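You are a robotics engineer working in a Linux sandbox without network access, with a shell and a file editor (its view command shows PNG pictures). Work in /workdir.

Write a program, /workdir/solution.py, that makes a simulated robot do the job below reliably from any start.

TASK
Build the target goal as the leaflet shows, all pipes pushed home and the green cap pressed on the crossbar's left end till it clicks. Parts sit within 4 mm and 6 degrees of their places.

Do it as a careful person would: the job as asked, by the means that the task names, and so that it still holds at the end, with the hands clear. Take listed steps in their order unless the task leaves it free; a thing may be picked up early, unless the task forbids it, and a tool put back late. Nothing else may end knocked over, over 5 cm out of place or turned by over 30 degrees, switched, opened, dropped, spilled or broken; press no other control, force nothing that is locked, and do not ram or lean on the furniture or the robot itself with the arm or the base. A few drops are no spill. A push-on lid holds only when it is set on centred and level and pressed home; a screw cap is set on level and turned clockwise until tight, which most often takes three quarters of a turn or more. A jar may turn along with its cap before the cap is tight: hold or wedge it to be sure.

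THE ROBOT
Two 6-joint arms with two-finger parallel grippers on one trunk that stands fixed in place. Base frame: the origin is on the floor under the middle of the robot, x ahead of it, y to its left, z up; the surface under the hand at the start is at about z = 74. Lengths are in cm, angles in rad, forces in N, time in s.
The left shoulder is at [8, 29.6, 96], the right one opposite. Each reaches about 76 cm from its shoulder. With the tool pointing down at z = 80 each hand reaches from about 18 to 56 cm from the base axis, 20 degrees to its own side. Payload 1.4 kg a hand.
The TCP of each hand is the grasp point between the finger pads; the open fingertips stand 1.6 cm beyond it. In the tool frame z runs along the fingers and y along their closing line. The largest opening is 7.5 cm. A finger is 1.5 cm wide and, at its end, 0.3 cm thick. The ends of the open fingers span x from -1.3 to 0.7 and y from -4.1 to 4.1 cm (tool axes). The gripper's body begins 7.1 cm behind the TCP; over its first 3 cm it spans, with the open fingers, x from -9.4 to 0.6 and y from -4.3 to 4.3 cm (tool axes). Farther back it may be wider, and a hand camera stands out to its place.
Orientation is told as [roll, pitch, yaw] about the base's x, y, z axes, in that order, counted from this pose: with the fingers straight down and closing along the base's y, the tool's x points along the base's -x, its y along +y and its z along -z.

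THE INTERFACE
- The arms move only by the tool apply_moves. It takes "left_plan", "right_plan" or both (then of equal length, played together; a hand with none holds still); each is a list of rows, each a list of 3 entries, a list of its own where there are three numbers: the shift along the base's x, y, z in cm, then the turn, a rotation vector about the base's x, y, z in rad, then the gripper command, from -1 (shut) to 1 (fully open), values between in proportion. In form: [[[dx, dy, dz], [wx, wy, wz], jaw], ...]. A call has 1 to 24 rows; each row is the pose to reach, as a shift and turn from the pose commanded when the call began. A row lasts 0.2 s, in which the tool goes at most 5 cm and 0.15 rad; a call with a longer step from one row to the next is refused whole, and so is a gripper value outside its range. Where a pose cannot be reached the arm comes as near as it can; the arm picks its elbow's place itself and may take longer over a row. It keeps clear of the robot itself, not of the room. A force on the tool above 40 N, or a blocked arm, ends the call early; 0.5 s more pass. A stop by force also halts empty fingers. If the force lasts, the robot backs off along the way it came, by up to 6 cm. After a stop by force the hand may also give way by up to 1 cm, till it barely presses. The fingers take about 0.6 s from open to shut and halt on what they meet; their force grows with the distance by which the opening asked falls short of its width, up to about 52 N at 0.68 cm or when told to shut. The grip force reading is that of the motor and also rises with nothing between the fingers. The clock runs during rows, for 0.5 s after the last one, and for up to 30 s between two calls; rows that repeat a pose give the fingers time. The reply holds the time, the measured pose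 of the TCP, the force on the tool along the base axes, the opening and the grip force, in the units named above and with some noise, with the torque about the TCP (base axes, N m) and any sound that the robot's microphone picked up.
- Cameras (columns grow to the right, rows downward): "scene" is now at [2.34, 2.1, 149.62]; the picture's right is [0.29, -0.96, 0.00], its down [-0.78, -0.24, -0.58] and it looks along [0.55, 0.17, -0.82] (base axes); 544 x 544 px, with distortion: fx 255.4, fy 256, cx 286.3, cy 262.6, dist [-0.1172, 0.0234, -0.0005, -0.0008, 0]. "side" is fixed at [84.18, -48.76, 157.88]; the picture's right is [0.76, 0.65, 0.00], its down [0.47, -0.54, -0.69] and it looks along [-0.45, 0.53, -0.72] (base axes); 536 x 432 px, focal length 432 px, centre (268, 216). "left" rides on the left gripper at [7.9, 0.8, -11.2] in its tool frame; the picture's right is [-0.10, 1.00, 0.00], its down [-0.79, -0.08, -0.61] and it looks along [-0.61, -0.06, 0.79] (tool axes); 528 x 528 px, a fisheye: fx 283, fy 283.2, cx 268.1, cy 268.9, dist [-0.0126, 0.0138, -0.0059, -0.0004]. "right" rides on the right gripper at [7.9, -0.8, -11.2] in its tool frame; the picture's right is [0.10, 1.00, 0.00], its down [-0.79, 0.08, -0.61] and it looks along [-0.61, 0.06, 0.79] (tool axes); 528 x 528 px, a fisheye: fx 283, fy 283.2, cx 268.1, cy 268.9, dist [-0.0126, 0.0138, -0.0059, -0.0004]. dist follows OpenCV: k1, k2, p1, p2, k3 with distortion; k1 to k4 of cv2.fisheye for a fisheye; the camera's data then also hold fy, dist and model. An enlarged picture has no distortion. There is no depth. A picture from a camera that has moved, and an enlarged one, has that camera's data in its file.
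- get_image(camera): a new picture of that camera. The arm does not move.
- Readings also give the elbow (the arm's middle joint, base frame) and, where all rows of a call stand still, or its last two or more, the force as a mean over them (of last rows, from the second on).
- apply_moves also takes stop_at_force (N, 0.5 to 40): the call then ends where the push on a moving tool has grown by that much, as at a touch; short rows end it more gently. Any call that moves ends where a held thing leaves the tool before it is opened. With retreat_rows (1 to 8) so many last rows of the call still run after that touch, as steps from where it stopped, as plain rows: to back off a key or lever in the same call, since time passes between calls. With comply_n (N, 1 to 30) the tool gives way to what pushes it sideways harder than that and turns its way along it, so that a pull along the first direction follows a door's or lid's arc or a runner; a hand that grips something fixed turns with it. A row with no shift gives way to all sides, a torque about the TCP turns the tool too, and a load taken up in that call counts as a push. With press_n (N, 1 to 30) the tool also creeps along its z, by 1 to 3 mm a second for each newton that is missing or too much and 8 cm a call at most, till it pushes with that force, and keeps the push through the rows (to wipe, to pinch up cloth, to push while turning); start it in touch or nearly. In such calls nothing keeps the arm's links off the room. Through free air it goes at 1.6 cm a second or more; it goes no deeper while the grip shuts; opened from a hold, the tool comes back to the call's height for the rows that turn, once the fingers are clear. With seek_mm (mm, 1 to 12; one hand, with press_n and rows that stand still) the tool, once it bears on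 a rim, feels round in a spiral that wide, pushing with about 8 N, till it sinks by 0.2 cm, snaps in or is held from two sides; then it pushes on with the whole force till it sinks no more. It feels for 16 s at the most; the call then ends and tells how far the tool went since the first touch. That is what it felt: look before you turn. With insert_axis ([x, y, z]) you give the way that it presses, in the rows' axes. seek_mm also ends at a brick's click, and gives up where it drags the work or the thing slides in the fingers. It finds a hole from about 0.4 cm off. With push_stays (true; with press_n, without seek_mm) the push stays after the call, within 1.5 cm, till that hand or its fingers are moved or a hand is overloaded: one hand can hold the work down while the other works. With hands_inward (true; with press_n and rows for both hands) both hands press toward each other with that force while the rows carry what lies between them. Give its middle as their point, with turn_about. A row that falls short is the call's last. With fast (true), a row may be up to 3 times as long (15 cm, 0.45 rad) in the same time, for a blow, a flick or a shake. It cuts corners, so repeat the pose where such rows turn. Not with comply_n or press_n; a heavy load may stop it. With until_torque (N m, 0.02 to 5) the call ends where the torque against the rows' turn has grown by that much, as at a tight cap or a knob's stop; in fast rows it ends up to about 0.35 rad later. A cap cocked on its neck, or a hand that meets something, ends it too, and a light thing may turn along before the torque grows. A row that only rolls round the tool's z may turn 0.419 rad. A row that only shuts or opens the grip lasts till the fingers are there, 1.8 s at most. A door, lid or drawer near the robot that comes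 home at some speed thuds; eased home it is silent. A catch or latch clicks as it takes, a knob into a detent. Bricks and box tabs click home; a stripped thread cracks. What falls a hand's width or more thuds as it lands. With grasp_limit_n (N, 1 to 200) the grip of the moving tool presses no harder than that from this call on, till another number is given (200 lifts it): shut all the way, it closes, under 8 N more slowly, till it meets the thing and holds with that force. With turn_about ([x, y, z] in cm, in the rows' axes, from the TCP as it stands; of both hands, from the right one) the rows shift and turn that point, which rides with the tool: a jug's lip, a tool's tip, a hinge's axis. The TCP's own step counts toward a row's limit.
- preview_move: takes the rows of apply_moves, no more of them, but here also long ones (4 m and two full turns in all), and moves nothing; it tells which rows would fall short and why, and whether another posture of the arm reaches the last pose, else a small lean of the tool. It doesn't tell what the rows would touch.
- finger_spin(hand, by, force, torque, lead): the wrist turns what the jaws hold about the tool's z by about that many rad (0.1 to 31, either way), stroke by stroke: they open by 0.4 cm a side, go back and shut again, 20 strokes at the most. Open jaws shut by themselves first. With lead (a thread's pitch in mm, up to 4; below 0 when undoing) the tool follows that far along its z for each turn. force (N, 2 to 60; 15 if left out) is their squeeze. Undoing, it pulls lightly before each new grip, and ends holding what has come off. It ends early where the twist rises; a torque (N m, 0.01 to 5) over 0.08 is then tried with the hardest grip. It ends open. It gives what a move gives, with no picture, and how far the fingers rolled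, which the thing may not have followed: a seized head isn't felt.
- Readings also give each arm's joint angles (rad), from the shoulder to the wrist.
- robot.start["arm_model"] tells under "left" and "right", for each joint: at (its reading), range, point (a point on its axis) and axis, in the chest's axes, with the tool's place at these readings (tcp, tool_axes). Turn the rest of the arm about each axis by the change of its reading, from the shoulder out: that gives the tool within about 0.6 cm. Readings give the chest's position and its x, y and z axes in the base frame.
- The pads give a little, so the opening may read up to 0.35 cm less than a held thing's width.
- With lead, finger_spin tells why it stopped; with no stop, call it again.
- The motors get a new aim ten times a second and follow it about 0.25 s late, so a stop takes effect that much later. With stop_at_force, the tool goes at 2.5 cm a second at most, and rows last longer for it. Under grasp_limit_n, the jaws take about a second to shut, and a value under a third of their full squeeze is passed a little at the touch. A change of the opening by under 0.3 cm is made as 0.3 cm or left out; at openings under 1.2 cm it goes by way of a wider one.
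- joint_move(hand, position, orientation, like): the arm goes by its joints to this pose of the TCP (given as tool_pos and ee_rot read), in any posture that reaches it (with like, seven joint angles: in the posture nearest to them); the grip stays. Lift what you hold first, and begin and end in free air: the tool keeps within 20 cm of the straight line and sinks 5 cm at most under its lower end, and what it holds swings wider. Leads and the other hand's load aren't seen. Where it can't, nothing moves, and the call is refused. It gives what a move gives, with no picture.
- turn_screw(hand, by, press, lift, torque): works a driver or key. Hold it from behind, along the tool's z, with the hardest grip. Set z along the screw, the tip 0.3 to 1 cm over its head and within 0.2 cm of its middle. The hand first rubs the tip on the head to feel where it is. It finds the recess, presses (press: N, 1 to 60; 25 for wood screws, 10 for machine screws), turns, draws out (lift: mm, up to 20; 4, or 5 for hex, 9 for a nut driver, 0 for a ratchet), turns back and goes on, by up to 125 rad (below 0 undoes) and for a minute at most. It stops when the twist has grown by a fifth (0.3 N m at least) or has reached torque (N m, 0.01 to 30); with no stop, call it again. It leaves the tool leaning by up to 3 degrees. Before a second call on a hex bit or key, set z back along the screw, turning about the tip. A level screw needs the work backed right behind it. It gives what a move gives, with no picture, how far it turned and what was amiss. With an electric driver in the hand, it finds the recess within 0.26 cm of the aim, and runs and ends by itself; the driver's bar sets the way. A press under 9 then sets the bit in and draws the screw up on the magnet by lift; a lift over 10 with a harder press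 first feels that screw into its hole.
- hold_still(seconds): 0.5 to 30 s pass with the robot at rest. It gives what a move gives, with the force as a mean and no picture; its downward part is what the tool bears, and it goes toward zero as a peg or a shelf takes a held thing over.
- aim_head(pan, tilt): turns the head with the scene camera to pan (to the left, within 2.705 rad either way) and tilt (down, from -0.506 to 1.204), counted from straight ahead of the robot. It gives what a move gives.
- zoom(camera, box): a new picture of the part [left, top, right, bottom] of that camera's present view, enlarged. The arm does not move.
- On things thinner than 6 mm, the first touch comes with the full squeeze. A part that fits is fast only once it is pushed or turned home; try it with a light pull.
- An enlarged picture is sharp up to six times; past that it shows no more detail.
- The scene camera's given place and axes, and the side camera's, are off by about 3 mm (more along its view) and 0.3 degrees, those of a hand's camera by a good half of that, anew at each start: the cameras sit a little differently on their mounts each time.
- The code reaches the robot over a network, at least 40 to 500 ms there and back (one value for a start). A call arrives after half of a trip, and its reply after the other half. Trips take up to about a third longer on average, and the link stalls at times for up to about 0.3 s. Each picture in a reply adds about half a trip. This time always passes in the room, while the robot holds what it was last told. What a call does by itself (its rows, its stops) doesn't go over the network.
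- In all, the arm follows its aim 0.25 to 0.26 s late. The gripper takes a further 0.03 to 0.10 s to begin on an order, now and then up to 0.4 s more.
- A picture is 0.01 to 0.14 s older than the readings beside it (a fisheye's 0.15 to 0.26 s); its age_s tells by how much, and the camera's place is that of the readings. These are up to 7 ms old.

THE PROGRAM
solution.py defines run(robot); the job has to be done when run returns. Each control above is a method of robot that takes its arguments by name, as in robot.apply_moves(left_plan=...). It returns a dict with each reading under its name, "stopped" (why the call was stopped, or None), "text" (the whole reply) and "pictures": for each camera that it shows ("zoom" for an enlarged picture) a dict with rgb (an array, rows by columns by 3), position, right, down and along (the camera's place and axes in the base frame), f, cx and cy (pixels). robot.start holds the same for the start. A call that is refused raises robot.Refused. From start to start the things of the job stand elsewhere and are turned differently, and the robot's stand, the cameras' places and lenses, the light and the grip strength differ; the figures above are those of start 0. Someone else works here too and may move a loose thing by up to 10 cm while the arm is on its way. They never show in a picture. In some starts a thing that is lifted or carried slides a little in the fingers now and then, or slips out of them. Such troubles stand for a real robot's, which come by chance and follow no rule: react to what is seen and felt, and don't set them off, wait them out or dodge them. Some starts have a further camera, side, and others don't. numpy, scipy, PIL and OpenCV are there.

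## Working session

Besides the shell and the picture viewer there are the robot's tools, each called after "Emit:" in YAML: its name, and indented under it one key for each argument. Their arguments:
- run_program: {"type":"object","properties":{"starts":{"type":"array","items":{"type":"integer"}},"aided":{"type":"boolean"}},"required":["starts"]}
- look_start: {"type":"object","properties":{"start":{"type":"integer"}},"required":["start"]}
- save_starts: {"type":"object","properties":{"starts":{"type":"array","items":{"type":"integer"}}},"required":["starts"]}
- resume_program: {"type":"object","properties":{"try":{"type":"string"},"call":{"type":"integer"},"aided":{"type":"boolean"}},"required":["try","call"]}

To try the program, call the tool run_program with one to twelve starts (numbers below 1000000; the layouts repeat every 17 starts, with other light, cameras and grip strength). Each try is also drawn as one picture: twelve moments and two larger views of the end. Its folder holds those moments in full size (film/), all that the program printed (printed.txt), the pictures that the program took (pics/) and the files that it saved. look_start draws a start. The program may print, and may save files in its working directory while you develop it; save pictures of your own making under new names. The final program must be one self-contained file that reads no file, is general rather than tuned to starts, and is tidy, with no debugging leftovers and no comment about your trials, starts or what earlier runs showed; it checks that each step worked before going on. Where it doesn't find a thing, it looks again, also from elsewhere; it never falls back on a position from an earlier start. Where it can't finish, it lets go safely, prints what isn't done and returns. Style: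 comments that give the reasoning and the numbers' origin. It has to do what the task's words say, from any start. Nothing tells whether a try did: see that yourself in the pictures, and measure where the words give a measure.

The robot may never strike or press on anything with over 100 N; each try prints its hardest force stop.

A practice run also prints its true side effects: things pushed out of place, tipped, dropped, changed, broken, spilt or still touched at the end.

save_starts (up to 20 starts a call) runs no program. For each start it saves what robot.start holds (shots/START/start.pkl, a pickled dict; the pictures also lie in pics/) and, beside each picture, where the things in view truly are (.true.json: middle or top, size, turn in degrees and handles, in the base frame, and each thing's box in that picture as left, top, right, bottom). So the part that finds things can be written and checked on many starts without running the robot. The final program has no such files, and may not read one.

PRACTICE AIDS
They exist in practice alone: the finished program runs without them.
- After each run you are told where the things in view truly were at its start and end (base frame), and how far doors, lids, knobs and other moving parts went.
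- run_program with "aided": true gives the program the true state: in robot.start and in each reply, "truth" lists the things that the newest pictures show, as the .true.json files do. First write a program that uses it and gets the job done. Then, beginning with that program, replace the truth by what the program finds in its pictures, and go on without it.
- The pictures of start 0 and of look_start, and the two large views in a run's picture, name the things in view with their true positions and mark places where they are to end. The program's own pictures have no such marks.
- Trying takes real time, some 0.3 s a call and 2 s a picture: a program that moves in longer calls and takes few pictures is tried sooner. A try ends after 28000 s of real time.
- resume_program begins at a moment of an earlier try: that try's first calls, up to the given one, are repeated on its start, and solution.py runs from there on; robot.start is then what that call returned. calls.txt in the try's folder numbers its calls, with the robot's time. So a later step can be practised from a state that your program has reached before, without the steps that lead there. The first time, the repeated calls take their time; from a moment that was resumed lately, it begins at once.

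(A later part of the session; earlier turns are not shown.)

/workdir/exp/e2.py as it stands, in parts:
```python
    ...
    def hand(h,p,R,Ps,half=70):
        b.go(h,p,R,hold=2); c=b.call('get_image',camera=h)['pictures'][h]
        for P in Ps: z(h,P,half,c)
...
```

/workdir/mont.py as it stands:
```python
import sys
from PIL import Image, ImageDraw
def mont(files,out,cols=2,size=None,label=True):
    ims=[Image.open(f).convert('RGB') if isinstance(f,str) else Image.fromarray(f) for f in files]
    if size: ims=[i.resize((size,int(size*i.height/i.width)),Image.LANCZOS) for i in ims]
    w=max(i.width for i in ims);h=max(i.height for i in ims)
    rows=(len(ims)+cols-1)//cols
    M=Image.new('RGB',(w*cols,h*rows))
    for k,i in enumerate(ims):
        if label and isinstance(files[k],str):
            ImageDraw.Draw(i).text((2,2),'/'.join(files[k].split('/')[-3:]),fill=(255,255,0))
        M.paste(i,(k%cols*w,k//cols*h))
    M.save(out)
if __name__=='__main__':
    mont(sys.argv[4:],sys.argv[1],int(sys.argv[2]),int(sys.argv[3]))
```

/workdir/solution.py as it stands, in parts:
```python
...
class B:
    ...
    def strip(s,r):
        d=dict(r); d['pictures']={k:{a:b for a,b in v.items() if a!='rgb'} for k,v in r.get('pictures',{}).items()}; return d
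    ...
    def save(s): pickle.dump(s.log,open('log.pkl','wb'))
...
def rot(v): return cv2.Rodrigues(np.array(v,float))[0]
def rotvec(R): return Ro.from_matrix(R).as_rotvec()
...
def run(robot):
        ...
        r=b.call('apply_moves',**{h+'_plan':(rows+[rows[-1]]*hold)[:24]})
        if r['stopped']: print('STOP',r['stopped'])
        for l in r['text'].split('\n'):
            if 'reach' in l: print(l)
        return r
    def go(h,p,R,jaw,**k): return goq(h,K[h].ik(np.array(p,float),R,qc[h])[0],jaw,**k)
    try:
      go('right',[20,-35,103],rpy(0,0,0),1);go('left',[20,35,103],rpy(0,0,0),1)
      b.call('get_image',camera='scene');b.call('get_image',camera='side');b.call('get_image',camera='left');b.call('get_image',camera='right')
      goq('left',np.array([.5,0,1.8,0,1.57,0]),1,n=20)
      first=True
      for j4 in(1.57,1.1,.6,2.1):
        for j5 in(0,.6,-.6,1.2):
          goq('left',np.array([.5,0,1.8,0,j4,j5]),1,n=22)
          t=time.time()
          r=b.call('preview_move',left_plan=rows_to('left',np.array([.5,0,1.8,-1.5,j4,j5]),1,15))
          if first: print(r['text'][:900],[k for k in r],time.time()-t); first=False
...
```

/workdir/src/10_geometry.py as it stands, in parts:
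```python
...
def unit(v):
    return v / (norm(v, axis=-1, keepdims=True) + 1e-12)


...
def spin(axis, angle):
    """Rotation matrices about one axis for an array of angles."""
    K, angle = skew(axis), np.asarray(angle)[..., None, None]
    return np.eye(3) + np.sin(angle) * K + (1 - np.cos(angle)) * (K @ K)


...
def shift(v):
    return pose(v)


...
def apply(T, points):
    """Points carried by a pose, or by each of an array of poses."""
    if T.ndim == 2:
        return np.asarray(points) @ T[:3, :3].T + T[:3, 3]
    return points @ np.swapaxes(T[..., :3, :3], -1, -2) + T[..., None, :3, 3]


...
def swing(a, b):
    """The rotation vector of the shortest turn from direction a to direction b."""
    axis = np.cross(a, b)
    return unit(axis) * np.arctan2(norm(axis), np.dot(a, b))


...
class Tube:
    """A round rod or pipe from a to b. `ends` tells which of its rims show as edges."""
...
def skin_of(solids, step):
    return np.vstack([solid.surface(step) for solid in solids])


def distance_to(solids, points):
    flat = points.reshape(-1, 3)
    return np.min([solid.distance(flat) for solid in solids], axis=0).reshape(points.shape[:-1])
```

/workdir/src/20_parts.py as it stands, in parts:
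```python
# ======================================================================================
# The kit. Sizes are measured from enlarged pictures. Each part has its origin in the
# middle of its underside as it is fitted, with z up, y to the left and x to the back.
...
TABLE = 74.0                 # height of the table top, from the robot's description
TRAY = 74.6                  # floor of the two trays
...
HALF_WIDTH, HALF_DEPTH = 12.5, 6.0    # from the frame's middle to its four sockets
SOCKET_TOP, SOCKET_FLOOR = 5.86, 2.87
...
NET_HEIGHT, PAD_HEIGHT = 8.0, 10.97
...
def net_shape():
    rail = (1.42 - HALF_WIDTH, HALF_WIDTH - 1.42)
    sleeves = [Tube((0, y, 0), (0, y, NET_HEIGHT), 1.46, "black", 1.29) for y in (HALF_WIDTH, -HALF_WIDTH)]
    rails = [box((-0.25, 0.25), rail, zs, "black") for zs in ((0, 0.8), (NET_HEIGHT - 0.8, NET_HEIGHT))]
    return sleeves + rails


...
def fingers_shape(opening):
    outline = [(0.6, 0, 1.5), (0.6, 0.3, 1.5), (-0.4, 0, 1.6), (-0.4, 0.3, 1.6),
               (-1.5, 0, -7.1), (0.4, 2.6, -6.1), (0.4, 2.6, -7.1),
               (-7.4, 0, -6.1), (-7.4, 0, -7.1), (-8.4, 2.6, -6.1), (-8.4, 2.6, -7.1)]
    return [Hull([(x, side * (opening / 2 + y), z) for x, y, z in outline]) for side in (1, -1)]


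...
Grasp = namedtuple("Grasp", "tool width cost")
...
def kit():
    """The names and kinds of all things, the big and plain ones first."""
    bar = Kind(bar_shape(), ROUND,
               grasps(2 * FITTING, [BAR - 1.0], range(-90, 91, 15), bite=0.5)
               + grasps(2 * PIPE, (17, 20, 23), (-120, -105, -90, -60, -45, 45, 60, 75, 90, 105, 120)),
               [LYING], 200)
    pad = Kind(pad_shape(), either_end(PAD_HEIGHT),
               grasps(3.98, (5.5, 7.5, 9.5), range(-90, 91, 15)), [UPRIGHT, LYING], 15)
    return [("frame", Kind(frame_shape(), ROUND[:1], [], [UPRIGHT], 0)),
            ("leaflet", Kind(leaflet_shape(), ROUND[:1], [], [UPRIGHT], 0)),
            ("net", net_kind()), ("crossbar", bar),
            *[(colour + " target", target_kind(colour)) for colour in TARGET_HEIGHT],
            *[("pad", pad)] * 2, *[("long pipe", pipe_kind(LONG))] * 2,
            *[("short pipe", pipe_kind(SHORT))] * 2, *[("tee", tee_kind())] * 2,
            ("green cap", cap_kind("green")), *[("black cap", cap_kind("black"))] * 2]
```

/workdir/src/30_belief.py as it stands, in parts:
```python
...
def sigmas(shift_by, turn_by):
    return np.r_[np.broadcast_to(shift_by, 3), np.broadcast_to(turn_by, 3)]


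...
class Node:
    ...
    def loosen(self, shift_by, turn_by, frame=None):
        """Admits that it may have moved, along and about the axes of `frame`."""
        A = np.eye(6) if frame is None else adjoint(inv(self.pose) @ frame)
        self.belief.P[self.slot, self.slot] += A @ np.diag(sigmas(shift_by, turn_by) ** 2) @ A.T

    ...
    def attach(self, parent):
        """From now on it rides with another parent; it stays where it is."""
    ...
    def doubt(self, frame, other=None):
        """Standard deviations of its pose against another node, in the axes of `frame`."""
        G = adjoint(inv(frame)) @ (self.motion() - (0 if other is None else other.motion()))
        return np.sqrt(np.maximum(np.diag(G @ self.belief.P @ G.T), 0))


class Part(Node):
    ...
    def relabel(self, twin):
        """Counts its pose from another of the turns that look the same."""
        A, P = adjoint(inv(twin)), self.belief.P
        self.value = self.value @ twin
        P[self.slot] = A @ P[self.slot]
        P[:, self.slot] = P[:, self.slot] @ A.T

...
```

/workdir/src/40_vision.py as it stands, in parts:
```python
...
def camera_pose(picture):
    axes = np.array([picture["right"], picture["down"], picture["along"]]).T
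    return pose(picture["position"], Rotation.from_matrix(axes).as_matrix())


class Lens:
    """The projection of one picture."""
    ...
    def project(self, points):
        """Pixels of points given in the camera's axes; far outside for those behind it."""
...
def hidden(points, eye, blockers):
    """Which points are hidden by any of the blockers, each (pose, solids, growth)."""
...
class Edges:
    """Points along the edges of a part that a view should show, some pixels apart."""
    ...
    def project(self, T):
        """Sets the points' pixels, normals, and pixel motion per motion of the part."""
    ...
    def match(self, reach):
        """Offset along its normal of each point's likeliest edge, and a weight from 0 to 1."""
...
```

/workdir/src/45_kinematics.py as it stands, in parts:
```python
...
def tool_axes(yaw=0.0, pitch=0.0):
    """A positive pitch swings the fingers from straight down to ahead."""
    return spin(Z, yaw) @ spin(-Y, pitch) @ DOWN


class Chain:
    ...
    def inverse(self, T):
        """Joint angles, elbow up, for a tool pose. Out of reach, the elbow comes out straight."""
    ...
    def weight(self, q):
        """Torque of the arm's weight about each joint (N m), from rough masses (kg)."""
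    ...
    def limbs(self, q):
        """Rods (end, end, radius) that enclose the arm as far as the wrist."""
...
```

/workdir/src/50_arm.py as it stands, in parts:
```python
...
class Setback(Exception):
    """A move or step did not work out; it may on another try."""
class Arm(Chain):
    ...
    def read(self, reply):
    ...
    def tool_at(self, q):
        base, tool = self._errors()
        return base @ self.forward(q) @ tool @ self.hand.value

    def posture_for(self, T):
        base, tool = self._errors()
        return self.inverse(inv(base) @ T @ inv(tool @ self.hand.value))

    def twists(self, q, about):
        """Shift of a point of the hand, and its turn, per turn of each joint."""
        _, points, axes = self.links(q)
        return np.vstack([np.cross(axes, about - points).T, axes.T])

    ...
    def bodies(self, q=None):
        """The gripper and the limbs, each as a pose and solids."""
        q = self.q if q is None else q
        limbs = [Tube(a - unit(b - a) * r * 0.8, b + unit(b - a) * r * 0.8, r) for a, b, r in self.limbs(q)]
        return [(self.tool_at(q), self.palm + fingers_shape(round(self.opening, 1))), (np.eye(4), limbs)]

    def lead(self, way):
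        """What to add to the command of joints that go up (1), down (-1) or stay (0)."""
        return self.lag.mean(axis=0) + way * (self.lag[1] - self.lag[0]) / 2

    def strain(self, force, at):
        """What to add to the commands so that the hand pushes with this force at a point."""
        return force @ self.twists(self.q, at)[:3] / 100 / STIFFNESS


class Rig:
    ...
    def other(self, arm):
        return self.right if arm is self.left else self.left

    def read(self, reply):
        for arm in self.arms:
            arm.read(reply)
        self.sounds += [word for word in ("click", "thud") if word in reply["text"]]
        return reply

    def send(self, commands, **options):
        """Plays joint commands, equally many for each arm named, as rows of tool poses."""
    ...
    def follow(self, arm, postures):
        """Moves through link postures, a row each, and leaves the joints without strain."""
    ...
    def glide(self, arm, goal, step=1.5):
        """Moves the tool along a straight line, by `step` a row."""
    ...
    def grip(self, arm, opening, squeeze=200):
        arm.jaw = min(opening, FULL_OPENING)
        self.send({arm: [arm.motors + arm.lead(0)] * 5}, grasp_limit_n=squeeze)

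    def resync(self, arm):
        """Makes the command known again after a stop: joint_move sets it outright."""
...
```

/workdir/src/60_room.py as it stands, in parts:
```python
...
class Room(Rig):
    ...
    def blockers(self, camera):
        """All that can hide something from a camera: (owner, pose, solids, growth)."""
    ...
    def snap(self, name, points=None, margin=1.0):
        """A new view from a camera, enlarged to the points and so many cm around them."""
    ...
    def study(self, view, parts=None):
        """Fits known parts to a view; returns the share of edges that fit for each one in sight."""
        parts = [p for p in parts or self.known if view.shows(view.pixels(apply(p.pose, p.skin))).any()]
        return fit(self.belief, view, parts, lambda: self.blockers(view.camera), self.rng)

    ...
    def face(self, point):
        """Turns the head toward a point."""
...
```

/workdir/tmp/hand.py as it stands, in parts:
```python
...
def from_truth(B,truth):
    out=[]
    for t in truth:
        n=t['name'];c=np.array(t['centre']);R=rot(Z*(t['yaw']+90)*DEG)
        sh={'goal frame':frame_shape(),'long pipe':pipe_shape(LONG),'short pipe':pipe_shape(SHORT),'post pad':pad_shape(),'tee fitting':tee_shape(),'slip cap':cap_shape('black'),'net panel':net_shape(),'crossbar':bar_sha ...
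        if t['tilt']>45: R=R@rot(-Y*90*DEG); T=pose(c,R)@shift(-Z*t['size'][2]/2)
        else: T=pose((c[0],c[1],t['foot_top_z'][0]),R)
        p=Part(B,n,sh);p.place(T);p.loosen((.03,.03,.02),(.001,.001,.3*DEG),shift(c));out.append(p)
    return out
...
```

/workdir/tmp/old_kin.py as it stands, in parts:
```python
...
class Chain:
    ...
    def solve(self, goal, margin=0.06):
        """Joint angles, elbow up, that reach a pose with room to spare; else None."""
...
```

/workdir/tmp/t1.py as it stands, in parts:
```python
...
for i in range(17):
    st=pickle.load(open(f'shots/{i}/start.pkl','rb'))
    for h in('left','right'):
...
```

```bash
cd /workdir && python3 - <<'EOF'
s=open('src/20_parts.py').read()
s=s.replace("    return sleeves + rails\n","    return sleeves + rails + [box((-0.05, 0.05), rail, (0.8, NET_HEIGHT - 0.8))]\n")
open('src/20_parts.py','w').write(s)
EOF
cat > src/70_plan.py <<'EOF'
# ======================================================================================
# Planning: clear paths, grasps, and the way of a part from hand to hand to its seat.
# ======================================================================================

CLUTTER = 77.0               # top of the trays' rims, cradles and holders
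ROBOT_BODY = [box((-20, 15.5), (-46, 46), (0, 88)), Tube((0, 0, 80), (0, 0, 160), 4)]
STANDOFF = 4.5               # a hand comes straight in from this far, and leaves so
FINGER_ROOM = 1.8            # by this much the fingers are opened wider than a part
REGRASP = 3.0                # the cost of a change of grasp; an easy posture costs about 0.5


def cheapest_path(costs, true_cost):
    """The cheapest path from node 0 to node 1. The given costs are hopeful; an edge's true
    cost is only worked out once it lies on the best path."""
    checked = set()
    while True:
        total, before = dijkstra(costs, indices=0, return_predecessors=True)
        if np.isinf(total[1]):
            return None
        path = [1]
        while path[0] != 0:
            path.insert(0, int(before[path[0]]))
        fresh = [edge for edge in itertools.pairwise(path) if edge not in checked]
        if not fresh:
            return path
        for edge in fresh:
            checked.add(edge)
            costs[edge] = true_cost(*edge)
            if np.isinf(costs[edge]):
                break


@functools.lru_cache
def fingers_skin(opening):
    return skin_of(fingers_shape(opening), 1.8)


def backed(tool, by=STANDOFF):
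    return tool @ shift(-by * Z)


class Planner(Room):
    def obstacles(self, skip=(), arms=()):
        """Parts at rest, the robot's body and the named arms with their loads, as (pose, solids)."""
        parts = [p for p in self.known if p not in skip and (p.holder is None or p.holder in arms)]
        return ([(p.pose, p.solids) for p in parts] + [(np.eye(4), ROBOT_BODY)]
                + [body for arm in arms for body in arm.bodies()])

    def clearance(self, arm, q, opening, obstacles, load=None):
        """For each posture, the gap to the nearest obstacle (3 cm at most), and the height of
        the lowest point. `load` gives the points of a held part in the tool frame."""
        tips = fingers_skin(round(opening, 1))
        tips = tips if load is None else np.vstack([tips, load])
        points = [apply(arm.tool_at(q), np.vstack([tips, arm.palm_skin]))]
        radii = [np.zeros(len(tips)), np.full(len(arm.palm_skin), 0.5)]
        for a, b, radius in arm.limbs(q):
            n = int(norm(b[0] - a[0]) / 4) + 2
            points.append(np.linspace(a, b, n, axis=1)[:, 1:])
            radii.append(np.full(n - 1, radius + 0.7))
        points, radii = np.concatenate(points, axis=1), np.concatenate(radii)
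        # The wall on the left stands at least a hand's width beyond the parts.
        wall = max([50] + [p.centre[1] + 11 for p in self.known if p.holder is None])
        gaps = np.minimum(wall - points[..., 1], np.where(radii > 0, points[..., 2] - CLUTTER, 3))
        gaps = np.minimum(gaps - radii, 3)
        low, high = (points - radii[:, None]).min(axis=(0, 1)), (points + radii[:, None]).max(axis=(0, 1))
        radii, squares = np.broadcast_to(radii, gaps.shape), np.sum(points ** 2, axis=2)
        for T, solids in obstacles:
            for solid in solids:
                centre, reach = apply(T, solid.centre), solid.reach + 3
                if norm(centre - np.clip(centre, low, high)) < reach:
                    near = squares - 2 * points @ centre + centre @ centre < (reach + radii) ** 2
                    if near.any():
                        distance = solid.distance(apply(inv(T), points[near])) - radii[near]
                        gaps[near] = np.minimum(gaps[near], distance)
        return np.c_[gaps.min(axis=1), points[..., 2].min(axis=1)]

    def travel(self, arm, goal):
        """Takes an arm to a posture along a path that is clear of everything."""
        if arm.adrift:
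            self.resync(arm)
        obstacles = self.obstacles(arms=[self.other(arm)])
        load = apply(arm.part.value, arm.part.skin) if arm.part else None
        opening = arm.opening if arm.part else max(arm.opening, arm.jaw)
        ends = np.array([arm.q, goal])
        at_ends = self.clearance(arm, ends, opening, obstacles, load)

        def clear(q, wanted):
            """Near the ends a path may be as tight as they are."""
            away = norm((q[:, None] - ends) * LEVERS, axis=2)
            needed = np.minimum((at_ends - 0.25 + 0.1 * away[..., None]).min(axis=1), wanted)
            return np.all(self.clearance(arm, q, opening, obstacles, load) >= needed, axis=1)

        for count, wanted in ((0, (2.5, 81)), (70, (2.2, 81)), (250, (1.0, 79))):
            shares = np.clip(self.rng.uniform(-0.25, 1.25, (count, 1)), 0, 1)
            # Leaning the shoulder back or stretching the elbow lifts the hand.
            stray = self.rng.normal((0, -0.25, -0.15, 0.15, 0, 0), (0.2, 0.25, 0.3, 0.35, 0.3, 0.4), (count, 6))
            nodes = ends[0] + shares * (ends[1] - ends[0]) + stray * self.rng.uniform(0.1, 1.3, (count, 1))
            nodes = np.vstack([ends, nodes[arm.leeway(nodes) > 0.1]])
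            nodes = nodes[clear(nodes, wanted) | (np.arange(len(nodes)) < 2)]
            lengths = norm((nodes[:, None] - nodes) * LEVERS, axis=2) + 1

            def true_length(i, j):
                line = np.linspace(nodes[i], nodes[j], int(lengths[i, j] / 1.5) + 2)
                return lengths[i, j] if clear(line, wanted).all() else np.inf

            if path := cheapest_path(lengths, true_length):
                marks = np.r_[0, np.cumsum(lengths[path[:-1], path[1:]])]
                shares = np.linspace(0, 1, int(marks[-1] / 3.2) + 4)[1:]
                eased = marks[-1] * (shares - 0.7 * np.sin(2 * np.pi * shares) / (2 * np.pi))
                eased = np.sort(np.r_[eased, marks[1:-1]])
                return self.follow(arm, np.array([np.interp(eased, marks, q) for q in nodes[path].T]).T)
        raise Setback(f"no clear path for the {arm.name} arm")

    def park(self, arm):
        """Draws an arm back over its own shoulder, out of the way and out of the head's view."""
        goal = np.array([-0.1, -0.55, 2.15, 1.0, np.pi / 2, 0])
        if np.abs(arm.q - goal).max() > 0.1:
            self.travel(arm, goal)

    def stance(self, arm, part, grasp, T, lift, obstacles, floor=0.0, spare=0.14):
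        """The cost of holding a part with a grasp at pose T, and of moving it by `lift` from
        there; and the twin of the pose that does it best."""
        tools = T @ part.kind.twins @ grasp.tool
        q = arm.posture_for(np.stack([tools, backed(tools), shift(lift / 2) @ tools, shift(lift) @ tools], 1))
        leeway = arm.leeway(q).min(axis=1)
        costs = grasp.cost + 0.15 / np.maximum(leeway, 0.01) + 0.1 * np.abs(q[:, 0, 4] - np.pi / 2)
        order = [k for k in np.argsort(costs) if leeway[k] > spare]
        for some in (order[:4], order[4:]):
            if some:
                room = self.clearance(arm, q[some].reshape(-1, 6), grasp.width + FINGER_ROOM, obstacles)
                gaps, lowest = room.reshape(len(some), -1, 2).min(axis=1).T
                total = costs[some] + 0.4 / np.maximum(gaps, 0.01) + np.maximum(floor + 0.3 - lowest, 0)
                total[(gaps < 2 * spare) | (lowest < floor - 0.7)] = np.inf
                if np.isfinite(total.min()):
                    return total.min(), part.kind.twins[some[total.argmin()]]
        return np.inf, None

    def meeting(self, giver, part, held, grasp):
        """The cost of passing a part to the other hand, the giver's posture for it, and the twin
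        of the part to which the new grasp applies."""
        taker = self.other(giver)
        relative = inv(held.tool) @ part.kind.twins @ grasp.tool
        gaps = np.full(len(relative), 2.0)
        for arms, widths, poses in (((giver, taker), (held.width, grasp.width), relative),
                                    ((taker, giver), (grasp.width, held.width), inv(relative))):
            still, moving = (round(width + FINGER_ROOM, 1) for width in widths)
            points = np.vstack([fingers_skin(moving), arms[1].palm_skin])
            for by in (0, STANDOFF):
                live = gaps > 0.3
                distances = distance_to(arms[0].palm + fingers_shape(still), apply(backed(poses[live], by), points))
                gaps[live] = np.minimum(gaps[live], distances.min(axis=1))
        twins = np.flatnonzero(gaps > 0.3)
        offers = self.offers(giver)
        tools = giver.tool_at(offers)[:, None] @ relative[twins]
        q = taker.posture_for(np.stack([tools, backed(tools)], 2))
        leeway = np.minimum(taker.leeway(q).min(axis=2), giver.leeway(offers)[:, None])
        costs = 0.3 / np.maximum(leeway, 0.01) + 0.8 / gaps[twins] + (tools[..., 2, 3] - 90) / 30
        obstacles, load = self.obstacles(skip=[part]), apply(inv(held.tool), part.skin)
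        for flat in np.argsort(costs, axis=None)[:12]:
            i, k = np.unravel_index(flat, costs.shape)
            if leeway[i, k] < 0.2:
                break
            if (self.clearance(giver, offers[i:i + 1], held.width, obstacles, load) < (2.5, 81)).any():
                continue
            around = obstacles + giver.bodies(offers[i])[1:]
            if (self.clearance(taker, q[i, k], grasp.width + FINGER_ROOM, around) > (1.5, 80)).all():
                if self.clearance(giver, offers[i:i + 1], held.width, taker.bodies(q[i, k, 0])[1:])[0, 0] > 1:
                    return costs[i, k], offers[i], part.kind.twins[twins[k]]
        return np.inf, None, None

    @functools.lru_cache
    def offers(self, arm):
        """Random easy postures that hold something out between the two shoulders."""
        rng = np.random.default_rng(1)
        places = rng.uniform((25, -10, 86), (46, 10, 112), (12000, 3))
        tools = pose(places, Rotation.from_quat(rng.normal(size=(len(places), 4))).as_matrix())
        q = arm.inverse(np.stack([tools, backed(tools)], 1))
        return q[arm.leeway(q).min(axis=1) > 0.25, 0][:500]

    def useful_grasps(self, part):
        """The grasps in which only the fingers' pads meet the part."""
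        result = []
        for grasp in part.kind.grasps:
            fingers = fingers_skin(round(grasp.width + FINGER_ROOM, 1))
            tools = np.array([backed(grasp.tool, by) for by in (0, 2, STANDOFF)])
            if (distance_to(part.solids, apply(tools, fingers)).min() > 0.3
                    and distance_to(self.left.palm, apply(inv(tools), part.skin)).min() > 0.8):
                result.append(grasp)
        return result

    def route(self, part, seat, arms):
        """The next move on the cheapest way of a part to its seat in the hand of one of `arms`:
        ("pick", arm, grasp, twin), ("pass", posture, grasp, twin), ("put", pose) or ("fit", twin)."""
        holds = [(arm, grasp) for arm in self.arms for grasp in self.useful_grasps(part)]
        spots = self.free_spots(part) if part.reach < 6.2 and "target" not in part.name else []
        nodes = [part.holder and (part.holder, Grasp(inv(part.value), part.holder.width, 0)), None, *holds, *spots]
        obstacles = self.obstacles(skip=[part])
        costs, moves = np.full((len(nodes),) * 2, np.inf), {}
        in_hand = [i for i, node in enumerate(nodes) if isinstance(node, tuple)]
        for i in in_hand:
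            arm, grasp = nodes[i]
            spare = 0.14 if i else 0.08
            if not part.holder:
                costs[0, i], twin = self.stance(arm, part, grasp, part.pose, self.lift(part), obstacles, self.floor(part))
                moves[0, i] = "pick", arm, grasp, twin
            if arm in arms:
                costs[i, 1], twin = self.stance(arm, part, grasp, seat.pose, seat.lift, obstacles, spare=spare)
                moves[i, 1] = "fit", twin
            for j in in_hand:
                if j and nodes[j][0] is not arm:
                    costs[i, j] = REGRASP + 2 + nodes[j][1].cost
            for j, spot in enumerate(spots, 2 + len(holds)):
                cost, twin = self.stance(arm, part, grasp, spot, 3 * Z, obstacles, TABLE + 0.9, spare)
                if twin is not None:
                    costs[i, j], costs[j, i] = cost + REGRASP, cost if i else np.inf
                    moves[i, j] = "put", spot @ twin

        def true_cost(i, j):
            if i in in_hand and j in in_hand:
                cost, posture, twin = self.meeting(nodes[i][0], part, nodes[i][1], nodes[j][1])
                moves[i, j] = "pass", posture, nodes[j][1], twin
                return costs[i, j] + max(cost - 1.8, 0)
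            return costs[i, j]

        path = cheapest_path(costs, true_cost)
        if path is None:
            raise Setback(f"no way to bring the {part.name} to its place")
        return moves[0, path[1]]

    @staticmethod
    def lift(part):
        """How a part is lifted clear of its pegs, holder or cradles."""
        return Z * (8 if part.name == "net" else 4.5)

    @staticmethod
    def floor(part):
        """The height of the table or tray on which a part lies."""
        return min(apply(part.pose, part.skin)[:, 2].min(), TRAY)

    def free_spots(self, part):
        """Poses on the bare table in front of the frame where a part can be stood for a moment."""
        others = [(p.pose, p.solids) for p in self.known if p is not part]
        for x, y in itertools.product((-14, -17, -11), (0, 4, -4)):
            place = np.array([*self.frame.centre[:2] + (x, y), TABLE])
            if min(distance_to(solids, apply(inv(T), [place + Z]))[0] for T, solids in others) > 4:
                return [pose(place, rot(Z * yaw * DEG)) for yaw in ((0,) if part.round else (-45, 0, 45, 90))]
        return []

    def viewpoint(self, arm, point, avoid=None, also=()):
        """A posture from which an arm's camera sees a point well, if possible from a direction
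        across `avoid`. `also` names further obstacles."""
        yaw, dip, distance, up, aside = np.array(list(itertools.product(
            np.arange(-150, 151, 15) * DEG, np.array([12, 25, 40, 60]) * DEG, (19, 25, 33, 44),
            (-0.15, 0.25), (-0.45, 0, 0.45)))).T
        # The line of sight passes the fingertips on the camera's side, so they hide nothing.
        sights = tool_axes(yaw, np.pi / 2 - dip)
        R = sights @ spin(-Y, up) @ spin(X, aside)
        eyes = point - distance[:, None] * sights[..., 2]
        q = arm.posture_for(pose(eyes - R @ arm.camera.value[:3, 3], R))
        leeway = arm.leeway(q)
        costs = distance / 25 + 0.1 / np.maximum(leeway, 0.01) + np.abs(dip - 0.4) + 0.3 * np.abs(aside)
        if avoid is not None:
            costs += 2.5 * (sights[..., 2] @ unit(avoid)) ** 2
        obstacles = self.obstacles(arms=[self.other(arm)]) + list(also)
        order = [k for k in np.argsort(costs) if leeway[k] > 0.12]
        for first in range(0, len(order), 30):
            some = order[first:first + 30]
            for k, room in zip(some, self.clearance(arm, q[some], arm.jaw, obstacles)):
                # The point lies within a part, so test the sight of places just in front of it.
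                marks = point + np.array([(0, 0, -3.5), (1, 1.3, -3.5), (1, -1.3, -3.5), (-1, 0, -3.5)]) @ sights[k].T
                if (room > (2.4, 80)).all() and not hidden(marks, eyes[k], [(*o, 0.2) for o in obstacles]).any():
                    return q[k]
        return None


EOF
cat > src/80_job.py <<'EOF'
# ======================================================================================
# Handling the parts.
# ======================================================================================


class Seat:
    """Where a part belongs on its host. It goes in along its own -z, the last `depth` cm
    in or around the host, and takes a push of `force` N to go home."""

    def __init__(self, host, at, depth, force):
        self.host, self.at, self.depth, self.force = host, at, depth, force

    @property
    def pose(self):
        return self.host.pose @ self.at

    @property
    def lift(self):
        return self.pose[:3, 2] * (self.depth + 2.5)

    def above(self, height):
        return self.pose @ shift(Z * height)

    def offset(self, part):
        """The part's shift and turn from its place, in the seat's axes."""
        T = inv(self.pose) @ part.pose
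        return T[:3, 3], swing(Z, T[:3, 2]) if part.round else rotvec(T[:3, :3])


class Worker(Planner):
    def look_at(self, arm, part):
        """Fits a part to a picture from a hand; tells whether it is where it was thought to be."""
        view = self.snap(arm.name, apply(part.pose, part.skin), 3.0)
        return self.study(view).get(part, 1) > 0.42

    def reach(self, arm, part, grasp):
        """Brings the open fingers around a part."""
        arm.jaw = min(grasp.width + FINGER_ROOM, FULL_OPENING)
        self.travel(arm, arm.posture_for(backed(part.pose @ grasp.tool)))
        part.loosen(0.1, 1 * DEG, part.pose @ shift(part.middle))
        for attempt in range(4):
            if not self.look_at(arm, part):
                raise Setback(f"the {part.name} is not where it was")
            tool = part.pose @ grasp.tool
            if not part.holder:          # keep the fingertips off the table
                lowest = apply(tool, fingers_skin(round(arm.jaw, 1)))[:, 2].min()
                tool = shift(Z * max(self.floor(part) + 0.25 - lowest, 0)) @ tool
            distance, angle = gap(arm.hand.pose, tool)
            if distance < 0.15 + 0.05 * attempt and angle < 2 * DEG:
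                return
            self.glide(arm, tool, 1.0)

    def close(self, arm, part, grasp):
        self.grip(arm, 0, part.kind.squeeze)
        if abs(arm.opening + 0.15 - grasp.width) > 0.5:
            raise Setback(f"the fingers missed the {part.name}")
        part.attach(arm.hand)
        part.holder, arm.part, arm.width = arm, part, grasp.width
        # The closing fingers centre the part and square it up between their pads.
        part.loosen((0.05, 0.3, 0.05), np.array([2, 0.7, 2]) * DEG, arm.hand.pose)
        marks = apply(grasp.tool, [(0, 0, 0), (3, 0, 0), (0, 0, 3)])
        part.pin(marks * Z if part.round else marks, arm.hand, Y, 0, 0.06)

    def let_go(self, arm):
        """Opens the fingers and draws the hand back."""
        part, arm.part = arm.part, None
        if part and part.holder is arm:
            part.holder = None
            part.attach(self.frame if part.fitted else None)
        self.grip(arm, arm.opening + FINGER_ROOM)
        self.glide(arm, backed(arm.hand.pose))

    def pick(self, part, arm, grasp, twin):
        self.park(self.other(arm))
        part.relabel(twin)
        self.reach(arm, part, grasp)
        self.close(arm, part, grasp)
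        self.glide(arm, shift(self.lift(part)) @ arm.hand.pose, 0.8)

    def hand_over(self, part, posture, grasp, twin):
        giver, taker = part.holder, self.other(part.holder)
        self.park(taker)
        self.travel(giver, posture)
        part.relabel(twin)
        self.reach(taker, part, grasp)
        self.close(taker, part, grasp)
        self.let_go(giver)
        self.park(giver)

    def put(self, part, spot):
        arm = part.holder
        self.travel(arm, arm.posture_for(shift(3 * Z) @ spot @ inv(part.value)))
        self.look_at(arm, part)
        self.glide(arm, spot @ inv(part.value), 0.5)
        self.let_go(arm)

    def bring(self, part, seat, arms):
        """Gets a part into a hand that can fit it."""
        for _ in range(8):
            action, *details = self.route(part, seat, arms)
            if action == "fit":
                return part.relabel(inv(details[0]))
            {"pick": self.pick, "pass": self.hand_over, "put": self.put}[action](part, *details)
        raise Setback(f"no grasp of the {part.name} suits its place")

    def steer(self, part, goal, lever=5.0):
        """Makes a small move of a held part. Each joint that moves adds scatter, the more so if
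        it has to turn back, so only those are used that are worth it."""
        arm, T = part.holder, part.pose
        wrong = swing(T[:3, 2], goal[:3, 2]) if part.round else rotvec(goal[:3, :3] @ T[:3, :3].T)
        weights = np.kron(np.eye(2), goal[:3, :3].T) * np.array(
            [1, 1, 0.3, lever, lever, 0.5 if part.round else lever])[:, None]
        J, miss = weights @ arm.twists(arm.q, T[:3, 3]), weights @ np.r_[goal[:3, 3] - T[:3, 3], wrong]
        options = []
        for used in itertools.product((0, 1), repeat=6):
            K = J * used
            step = np.linalg.solve(K.T @ K + 0.3 * np.eye(6), K.T @ miss)
            scatter = np.where(step * arm.slack > 0, 0.0006, 0.0012)
            options.append((np.sum((miss - K @ step) ** 2) + np.sum((K * scatter) ** 2), tuple(step)))
        step = np.array(min(options[1:])[1])
        n = int(norm(step * LEVERS) / 0.4) + 1
        self.follow(arm, np.linspace(arm.q, arm.q + step, n + 1)[1:])

    def watch(self, part, seat, cameras):
        """Looks at a held part and the mouth of its seat."""
        arm = part.holder
        part.loosen((0.02, 0.003, 0.02), np.array([0.03, 0.2, 0.03]) * DEG, arm.hand.pose)
        marks = np.array([seat.above(seat.depth - 2)[:3, 3], apply(part.pose, 3 * Z)])
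        shares = []
        for name in cameras:
            shares.append(self.study(self.snap(name, marks, 2.5), [p for p in self.known if p.fitted or p is part]))
        return shares

    def hover(self, part, seat):
        arm, helper = part.holder, self.other(part.holder)
        self.travel(arm, arm.posture_for(shift(seat.lift) @ seat.pose @ inv(part.value)))
        part.loosen((0.2, 0.01, 0.2), np.array([0.2, 2, 0.2]) * DEG, arm.hand.pose)
        self.study(self.snap(arm.name))
        mouth = seat.above(seat.depth)[:3, 3]
        lowest = arm.bodies(arm.posture_for(seat.pose @ inv(part.value)))
        posture = self.viewpoint(helper, mouth, mouth - arm.camera.pose[:3, 3], lowest)
        if posture is None:
            return [arm.name, "scene"]
        self.travel(helper, posture)
        self.study(self.snap(helper.name))
        return [arm.name, helper.name]


EOF
cat > devtail.py <<'EOF'
# ---------------------------------------------------------------- development only
import pickle,sys,os,time,types,io,glob,traceback,shutil
from PIL import Image
np.set_printoptions(precision=2,suppress=True,linewidth=200)
_G=globals()
class _P(pickle.Pickler):
    def persistent_id(s,o):
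        if isinstance(o,type) and _G.get(o.__name__) is o: return o.__name__
        if isinstance(o,Tap): return 'TAP'
def _load(f,tap):
    u=pickle.Unpickler(open(f,'rb')); u.persistent_load=lambda n: tap if n=='TAP' else _G[n]; return u.load()
_LOG=[None];_T0=time.time()
def log(*a):
    if _LOG[0] is None: _LOG[0]=open('log.txt','w')
    print('%4d'%(time.time()-_T0),'#%d'%Tap.n,*a,file=_LOG[0],flush=True)
class Tap:
    n=0
    def __init__(s,r): s.r=r; s.start=r.start; s.Refused=r.Refused; s.calls=[]; s.truth={}
    def __getattr__(s,name):
        def f(**k):
            t=time.time(); r=getattr(s.r,name)(**k); Tap.n+=1
            d=dict(r); d['pictures']={a:{x:y for x,y in v.items() if x!='rgb'} for a,v in r.get('pictures',{}).items()}
            s.calls.append((Tap.n,name,k,d,time.time()-t)); s.last=r
            odd=[l for l in r['text'].split('\n')[1:] if not l.startswith(('left_','right_','chest','head','left joints','right joints'))]
            if name not in('zoom','get_image') and (odd or r['stopped']): log('  REPLY',odd,r['stopped'])
            return r
        return f
def checkpoint(job,tag):
    _P(open('cp_%04d.pkl'%Tap.n,'wb')).dump((job,Tap.n,tag)); log('CHECKPOINT',tag)
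def overlay(view,sets,k=1):
    im=np.ascontiguousarray(np.clip(view.rgb,0,255).astype(np.uint8))
    for e in sets:
        if not len(e): continue
        off,w=e.match(2.5)
        for p,o,ww in zip(e.uv,off,w):
            cv2.circle(im,tuple(np.round(p*8).astype(int).tolist()),6,(0,255,0) if ww>0 and abs(o)<1.2 else (255,0,255),-1,cv2.LINE_AA,3)
    return im
def wrap(cls,name,before=None,after=None):
    if not hasattr(cls,name): return
    f=getattr(cls,name)
    def g(s,*a,**k):
        c=before(s,*a,**k) if before else None
        t=time.time(); r=f(s,*a,**k)
        if after: after(s,r,c,time.time()-t,*a,**k)
        return r
    setattr(cls,name,g)
def _study(s,r,c,dt,view,parts=None,*a,**k):
    cam=[n for n,c in s.cameras.items() if c is view.camera][0]
    log('  view',cam,'f%d'%view.f[0],' '.join('%s:%.2f'%(p.name.replace(' ','')[:7],v) for p,v in r.items()))
    b=s.blockers(view.camera); os.makedirs('ov',exist_ok=True)
    Image.fromarray(overlay(view,[Edges(view,p,[x[1:] for x in b if x[0] is not p]) for p in r])).save('ov_%04d.jpg'%Tap.n,quality=88)
wrap(Room,'study',after=_study)
def gname(g):
    R=g.tool[:3,:3]; return 'at%s z%s x%s w%.1f'%(g.tool[:3,3].round(1),R[:,2].round(1),R[:,0].round(1),g.width)
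def _route(s,r,c,dt,part,*a):
    log('route',part.name,part.centre,r[0],r[1].name if r[0]=='pick' else '',gname(r[2]) if r[0] in('pick','pass') else '','%.1fs'%dt)
wrap(Planner,'route',after=_route)
MOVES=[]
def _follow(s,r,c,dt,arm,post,*a,**k):
    post=np.atleast_2d(post); e=arm.q-post[-1]; MOVES.append((arm.name,c,post,arm.q,arm.motors,arm.weight(arm.q),Tap.n))
    log('  move',arm.name,len(post),arm.hand.pose[:3,3],'err',arm.hand.pose[:3,3]-arm.tool_at(post[-1])[:3,3],'dq',((post[-1]-c[0])*1e3).round().astype(int),'e',(e*1e3).round().astype(int),'F',arm.force.round(0))
wrap(Rig,'follow',before=lambda s,arm,*a,**k:(arm.q,arm.motors,arm.lag.copy(),arm.slack),after=_follow)
wrap(Rig,'grip',after=lambda s,r,c,dt,arm,*a,**k:log('  grip',arm.name,a,arm.opening,s.robot.last[arm.name+'_grip_force']))
def from_truth(job,truth):
    names={'goal frame':'frame','post pad':'pad','tee fitting':'tee','slip cap':'black cap','net panel':'net'}
    for t in truth:
        n=names.get(t['name'],t['name']);c=np.array(t['centre']);R=rot(Z*(t['yaw']+90)*DEG)
        T=pose(c,R@rot(-Y*90*DEG))@shift(-Z*t['size'][2]/2) if t['tilt']>45 else pose((c[0],c[1],t['foot_top_z'][0]),R)
        p=[p for p in job.parts if p.name==n and not p.known][0]
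        p.place(T);p.loosen((.1,.1,.03),(.001,.001,.5*DEG),shift(c));p.known=True
def side(job,point,half=14):
    c=job.robot.start['pictures'].get('side')
    if c is None: return
    l=apply(inv(camera_pose(c)),point); u,v=Lens(c).project(l[None])[0]; h=int(half*c['f']/l[2]); u=int(np.clip(u,h,536-h));v=int(np.clip(v,h,432-h))
    Image.fromarray(job.robot.zoom(camera='side',box=[u-h,v-h,u+h,v+h])['pictures']['zoom']['rgb']).save('ov_%04d.jpg'%Tap.n)
def run(robot):
    tap=Tap(robot)
    try:
        shutil.copy('/workdir/solution.py','solution_used.py')
        if robot.start.get('clock',1)>0:
            job,Tap.n,tag=_load(open('/workdir/resume.txt').read().strip(),tap)
            tap.start=pickle.load(open(os.path.dirname(open('/workdir/resume.txt').read().strip())+'/start.pkl','rb'))
        else: job,tag=None,None
        pickle.dump(tap.start,open('start.pkl','wb'))
        experiment(tap,job,tag)
    except Exception: log(traceback.format_exc()); print(traceback.format_exc()[-700:])
    finally: pickle.dump((tap.calls,MOVES),open('calls.pkl','wb'))
EOF
cat > build.sh <<'EOF'
#!/bin/bash
# build.sh [experiment]  -> solution.py
cd /workdir
if [ -z "$1" ]; then cat src/*.py > solution.py; else cat src/*.py devtail.py exp/$1.py > solution.py; fi
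python3 -c "import ast;ast.parse(open('/workdir/solution.py').read())"
EOF
chmod +x build.sh
cat > exp/e6.py <<'EOF'
def warm(job):
    for a in job.arms: job.study(job.snap(a.name))
    for a in job.arms: job.park(a)
    job.study(job.face(job.frame.centre))
    for a in job.arms:
        job.study(job.snap(a.name))
        for pt,av in ((job.frame.centre,X),(job.frame.centre+a.side*25*Y,Y)):
            job.travel(a,job.viewpoint(a,pt+6*Z,av)); job.study(job.snap(a.name))
        job.park(a)
def experiment(robot,job,tag):
    if job is None:
        job=Worker(robot); from_truth(job,robot.start['truth']); warm(job)
        a=job.left; m=a.motors; job.resync(a); log('resync',(a.motors-m)*1e3,robot.last['text'][-300:])
        for d in(1,-1,1): job.follow(a,np.linspace(a.q,a.q+.06*d,4)[1:])
        checkpoint(job,'warm')
    part=[p for p in job.parts if p.name=='short pipe'][1]
    seat=Seat(job.frame,shift((HALF_DEPTH,-HALF_WIDTH,SOCKET_FLOOR)),3,30)
    if tag!='held':
        job.bring(part,seat,job.arms); checkpoint(job,'held')
    cams=job.hover(part,seat); arm=part.holder
    side(job,part.centre,25)
    def show(): 
        job.watch(part,seat,cams); o=seat.offset(part); log('OFFSET',o[0],o[1]/DEG,'doubt',part.doubt(part.pose,job.frame)*sigmas(1,1/DEG))
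    show()
    for h in(4,3.3,3.3,3.3,2.5,2,1,0):
        job.steer(part,seat.above(h)); o=seat.offset(part); log('predict',h,o[0],o[1]/DEG); show()
    m=arm.motors
    for F in(5,10,15,20,25,30,0):
        job.send({arm:[m+arm.lead(0)+arm.strain(-F*Z,part.pose[:3,3])]*4}); log('push',F,arm.force,seat.offset(part)[0]); show()
    part.fitted=True; job.let_go(arm); side(job,part.centre)
EOF
./build.sh e6
```

```text
(no output)
```

Emit:
run_program:
  starts: [10]
  aided: true

```text
start 10: the program ran to its end; ended at 72 s after 31 calls; force stops 0; side effects: goal tray is still touched; picture: runs/008_start10/film.png
truly, at the start (base frame, cm): goal frame middle [46.0, -6.0, 76.9], turned -96.0 degrees; long pipe middle [37.4, 23.1, 76.9], turned -90.0 degrees; short pipe middle [55.9, 23.3, 76.9], turned -90.0 degrees; post pad middle [32.5, 34.3, 80.1], turned 24.0 degrees; tee fitting middle [31.8, -28.0, 77.3], turned -90.0 degrees; slip cap middle [44.7, -28.4, 75.7], turned 167.0 degrees; long pipe middle [37.5, 17.6, 76.9], turned -90.0 degrees; short pipe middle [56.0, 17.8, 76.9], turned -90.0 degrees; post pad middle [42.4, 34.8, 80.1], turned 175.0 degrees; tee fitting middle [39.3, -28.0, 77.3], turned -90.0 degrees; slip cap middle [50.2, -32.4, 75.7], turned 180.0 degrees; net panel middle [44.8, -43.5, 78.6], turned 0.0 degrees; yellow target middle [44.8, -36.5, 78.4], turned -90.0 degrees; blue target middle [54.8, -36.5, 80.4], turned -90.0 degrees; orange target middle [34.8, -36.5, 78.4], turned -90.0 degrees; crossbar middle [45.9, 28.7, 76.9], turned -90.0 degrees
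truly, at the end (base frame, cm): goal frame middle [46.0, -6.0, 76.9], turned -96.0 degrees; long pipe middle [37.6, 23.3, 76.9], turned -89.0 degrees; short pipe middle [56.1, 23.7, 76.9], turned -89.0 degrees; post pad middle [32.5, 34.5, 80.1], turned 25.0 degrees; tee fitting middle [31.8, -28.0, 77.3], turned -90.0 degrees; slip cap middle [44.7, -28.4, 75.7], turned 167.0 degrees; long pipe middle [37.8, 17.8, 76.9], turned -89.0 degrees; short pipe middle [56.2, 18.2, 76.9], turned -89.0 degrees; post pad middle [42.4, 35.1, 80.1], turned 176.0 degrees; tee fitting middle [39.3, -28.0, 77.3], turned -90.0 degrees; slip cap middle [50.2, -32.4, 75.7], turned 180.0 degrees; net panel middle [44.8, -43.5, 78.6], turned 0.0 degrees; yellow target middle [44.8, -36.5, 78.4], turned -90.0 degrees; blue target middle [54.8, -36.5, 80.4], turned -90.0 degrees; orange target middle [34.8, -36.5, 78.4], turned -90.0 degrees; crossbar middle [46.0, 29.0, 76.9], turned -89.0 degrees
py", line 1706, in run
    experiment(tap,job,tag)
    ~~~~~~~~~~^^^^^^^^^^^^^
  File "solution.py", line 1727, in experiment
    job.bring(part,seat,job.arms); checkpoint(job,'held')
    ~~~~~~~~~^^^^^^^^^^^^^^^^^^^^
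  File "solution.py", line 1576, in bring
    {"pick": self.pick, "pass": self.hand_over, "put": self.put}[action](part, *details)
    ~~~~~~~~~~~~~~~~~~~~~~~~~~~~~~~~~~~~~~~~~~~~~~~~~~~~~~~~~~~~~~~~~~~~^^^^^^^^^^^^^^^^
  File "solution.py", line 1549, in pick
    self.reach(arm, part, grasp)
    ~~~~~~~~~~^^^^^^^^^^^^^^^^^^
  File "solution.py", line 1516, in reach
    raise Setback(f"the {part.name} is not where it was")
<run_path>.Setback: the short pipe is not where it was
```

```bash
cd /workdir && cut -c1-230 runs/008_start10/log.txt | head -60; head -20 runs/008_start10/calls.txt; python3 mont.py tmp/a.png 4 480 $(ls runs/008_start10/ov_*.jpg | tail -8)
```

```text
   1 #1   view left f283 frame:0.61 net:0.72 crossba:0.87 yellowt:0.29 bluetar:0.46 pad:0.94 pad:0.93 longpip:0.88 longpip:0.81 shortpi:0.91 shortpi:0.96 tee:0.32 tee:0.45 blackca:0.96 blackca:0.91
   3 #2   view right f283 frame:0.79 net:0.77 crossba:0.81 yellowt:0.42 bluetar:0.56 oranget:0.38 pad:0.81 pad:1.00 longpip:0.84 longpip:0.92 shortpi:0.79 shortpi:0.58 tee:0.78 tee:0.80 blackca:0.62 blackca:0.71
   6 #3   move left 17 [ 27.25  32.16 100.87] err [-0.07  0.    0.14] dq [-603 -728  457 -240  -22 -479] e [-3 -6 -1  3 -2  4] F [ 0. -0. -0.]
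   9 #4   move right 19 [ 27.49 -32.26 101.1 ] err [-0.07  0.03  0.09] dq [-613 -773  692 -471   17 -450] e [-2 -5 -1  3 -3  2] F [-1.  0.  0.]
  11 #6   view scene f305 frame:0.66 net:0.78 crossba:0.80 yellowt:0.36 bluetar:0.40 oranget:0.34 pad:0.89 pad:0.84 longpip:0.75 longpip:0.77 shortpi:0.65 shortpi:0.72 tee:0.50 tee:0.55 blackca:0.83 blackca:0.88
  13 #7   view left f283 frame:0.65 crossba:0.89 pad:0.96 pad:0.92 longpip:0.87 longpip:0.83 shortpi:0.73 shortpi:0.72
  17 #9   move left 23 [45.27 -2.3  91.41] err [0.05 0.09 0.01] dq [ 595 1120 -588 -608 -818 -794] e [ 0 -3  2  0  9 -1] F [-1.  0.  0.]
  18 #10   view left f283 frame:0.83 net:0.81 yellowt:0.19 bluetar:0.39 oranget:0.50 tee:0.29 tee:0.46 blackca:0.79 blackca:0.92
  23 #12   move left 19 [42.08 18.22 91.  ] err [-0.19 -0.08 -0.37] dq [ -58 -605  872 -564 1160 1048] e [ 2  7  0  8 -4 -3] F [ 1.  1. -0.]
  24 #13   view left f283 frame:0.65 crossba:0.92 pad:0.90 longpip:0.94 longpip:0.95 shortpi:0.92 shortpi:0.87
  26 #14   move left 17 [ 26.67  32.19 101.1 ] err [-0.08 -0.01  0.12] dq [-534 -521 -275 1163 -347 -249] e [  1 -13   4  -3   1   0] F [-0.  0. -0.]
  28 #15   view right f283 frame:0.67 net:0.49 crossba:0.89 yellowt:0.58 bluetar:0.78 oranget:0.49 shortpi:0.91 shortpi:0.76 tee:0.70 tee:0.71 blackca:0.16 blackca:0.66
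  33 #17   move right 21 [45.35 -9.64 91.3 ] err [ 0.13 -0.2  -0.01] dq [  340  1041  -491  -333  -935 -1150] e [-1 -4  0 -1 15  2] F [-1. -0.  0.]
  34 #18   view right f283 frame:0.82 crossba:0.88 pad:0.88 pad:0.86 longpip:0.96 longpip:0.59 shortpi:0.75 shortpi:0.57
  38 #20   move right 20 [ 42.44 -30.23  91.09] err [-0.09 -0.01 -0.21] dq [-248 -636  885 -904  915 1167] e [0 4 2 1 0 1] F [ 0.  0. -1.]
  39 #21   view right f283 frame:0.74 net:0.82 yellowt:0.49 bluetar:0.82 tee:0.78 blackca:0.94 blackca:0.96
  41 #22   move right 14 [ 27.89 -31.95 100.65] err [-0.01  0.09  0.07] dq [ -80 -380 -399 1213   22  -15] e [ 4 -4  0  0  0 -1] F [-0. -0. -1.]
  42 #23 resync [0. 0. 1. 0. 0. 0.] -0.01, -0.01, -0.01]
right_opening: 7.51
right_grip_force: 0.1
right_joint angles: [-0.099, -0.546, 0.0, 2.15, 0.976, 1.588, 0.045]
right_elbow: [-5.69, -28.82, 118.62]
chest position: [0.01, 0.01, 95.99]
chest axes: [[1.0, 0.0, 0.0], [0.0, 1.0, 0.0], [0.0, 0.0, 1.0]]
head pan, tilt: [-0.127, 1.018]
  43 #24   move left 3 [24.32 31.62 97.38] err [-0.07  0.07 -0.27] dq [60 60 60 60 60 60] e [-3 12  2  2  0 -3] F [ 1.  1. -0.]
  44 #25   move left 3 [ 26.7   32.29 100.77] err [0.05 0.02 0.  ] dq [-60 -60 -60 -60 -60 -60] e [-3 -5  4 -7 -2  3] F [ 0. -1. -1.]
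  46 #26   move left 3 [24.37 31.58 97.14] err [-0.01 -0.06 -0.22] dq [60 60 60 60 60 60] e [ 3  9  3 -1  0  1] F [ 0. -1. -0.]
  46 #26 CHECKPOINT warm
  46 #26 route short pipe [55.96 17.68 76.88] pick right at[-0.1  0.  11.4] z[-0.9  0.  -0.5] x[-0.5  0.   0.9] w2.1 0.4s
  51 #28   move right 33 [48.88 15.79 80.7 ] err [0.12 0.04 0.53] dq [ 877 1582 -999 -765   42  929] e [-1 -9  0  1  0 -3] F [-0. -1.  0.]
  52 #29   view right f740 crossba:0.38 longpip:1.00 shortpi:0.49 shortpi:0.92
  55 #30   move right 5 [51.2  17.64 78.08] err [ 0.17 -0.1   0.72] dq [  -2  218 -303   95  -10    3] e [ -2 -16   5   5   4  -1] F [-2. -2.  1.]
  57 #31   view right f669 crossba:0.25 longpip:0.02 shortpi:0.02 shortpi:0.12
  57 #31 Traceback (most recent call last):
  File "solution.py", line 1706, in run
    experiment(tap,job,tag)
    ~~~~~~~~~~^^^^^^^^^^^^^
  File "solution.py", line 1727, in experiment
    job.bring(part,seat,job.arms); checkpoint(job,'held')
    ~~~~~~~~~^^^^^^^^^^^^^^^^^^^^
  File "solution.py", line 1576, in bring
    {"pick": self.pick, "pass": self.hand_over, "put": self.put}[action](part, *details)
    ~~~~~~~~~~~~~~~~~~~~~~~~~~~~~~~~~~~~~~~~~~~~~~~~~~~~~~~~~~~~~~~~~~~~^^^^^^^^^^^^^^^^
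  File "solution.py", line 1549, in pick
    self.reach(arm, part, grasp)
    ~~~~~~~~~~^^^^^^^^^^^^^^^^^^
  File "solution.py", line 1516, in reach
    raise Setback(f"the {part.name} is not where it was")
<run_path>.Setback: the short pipe is not where it was

1 0.1 s get_image
2 0.9 s get_image
3 6.5 s apply_moves
4 11.7 s apply_moves
5 12.8 s aim_head
6 12.9 s get_image
7 13.6 s get_image
8 19.4 s apply_moves
9 20.6 s apply_moves
10 20.8 s get_image
11 26.6 s apply_moves
12 27.9 s apply_moves
13 28.0 s get_image
14 33.1 s apply_moves
15 33.2 s get_image
16 39.1 s apply_moves
17 40.8 s apply_moves
18 40.9 s get_image
19 46.6 s apply_moves
20 47.9 s apply_moves
```

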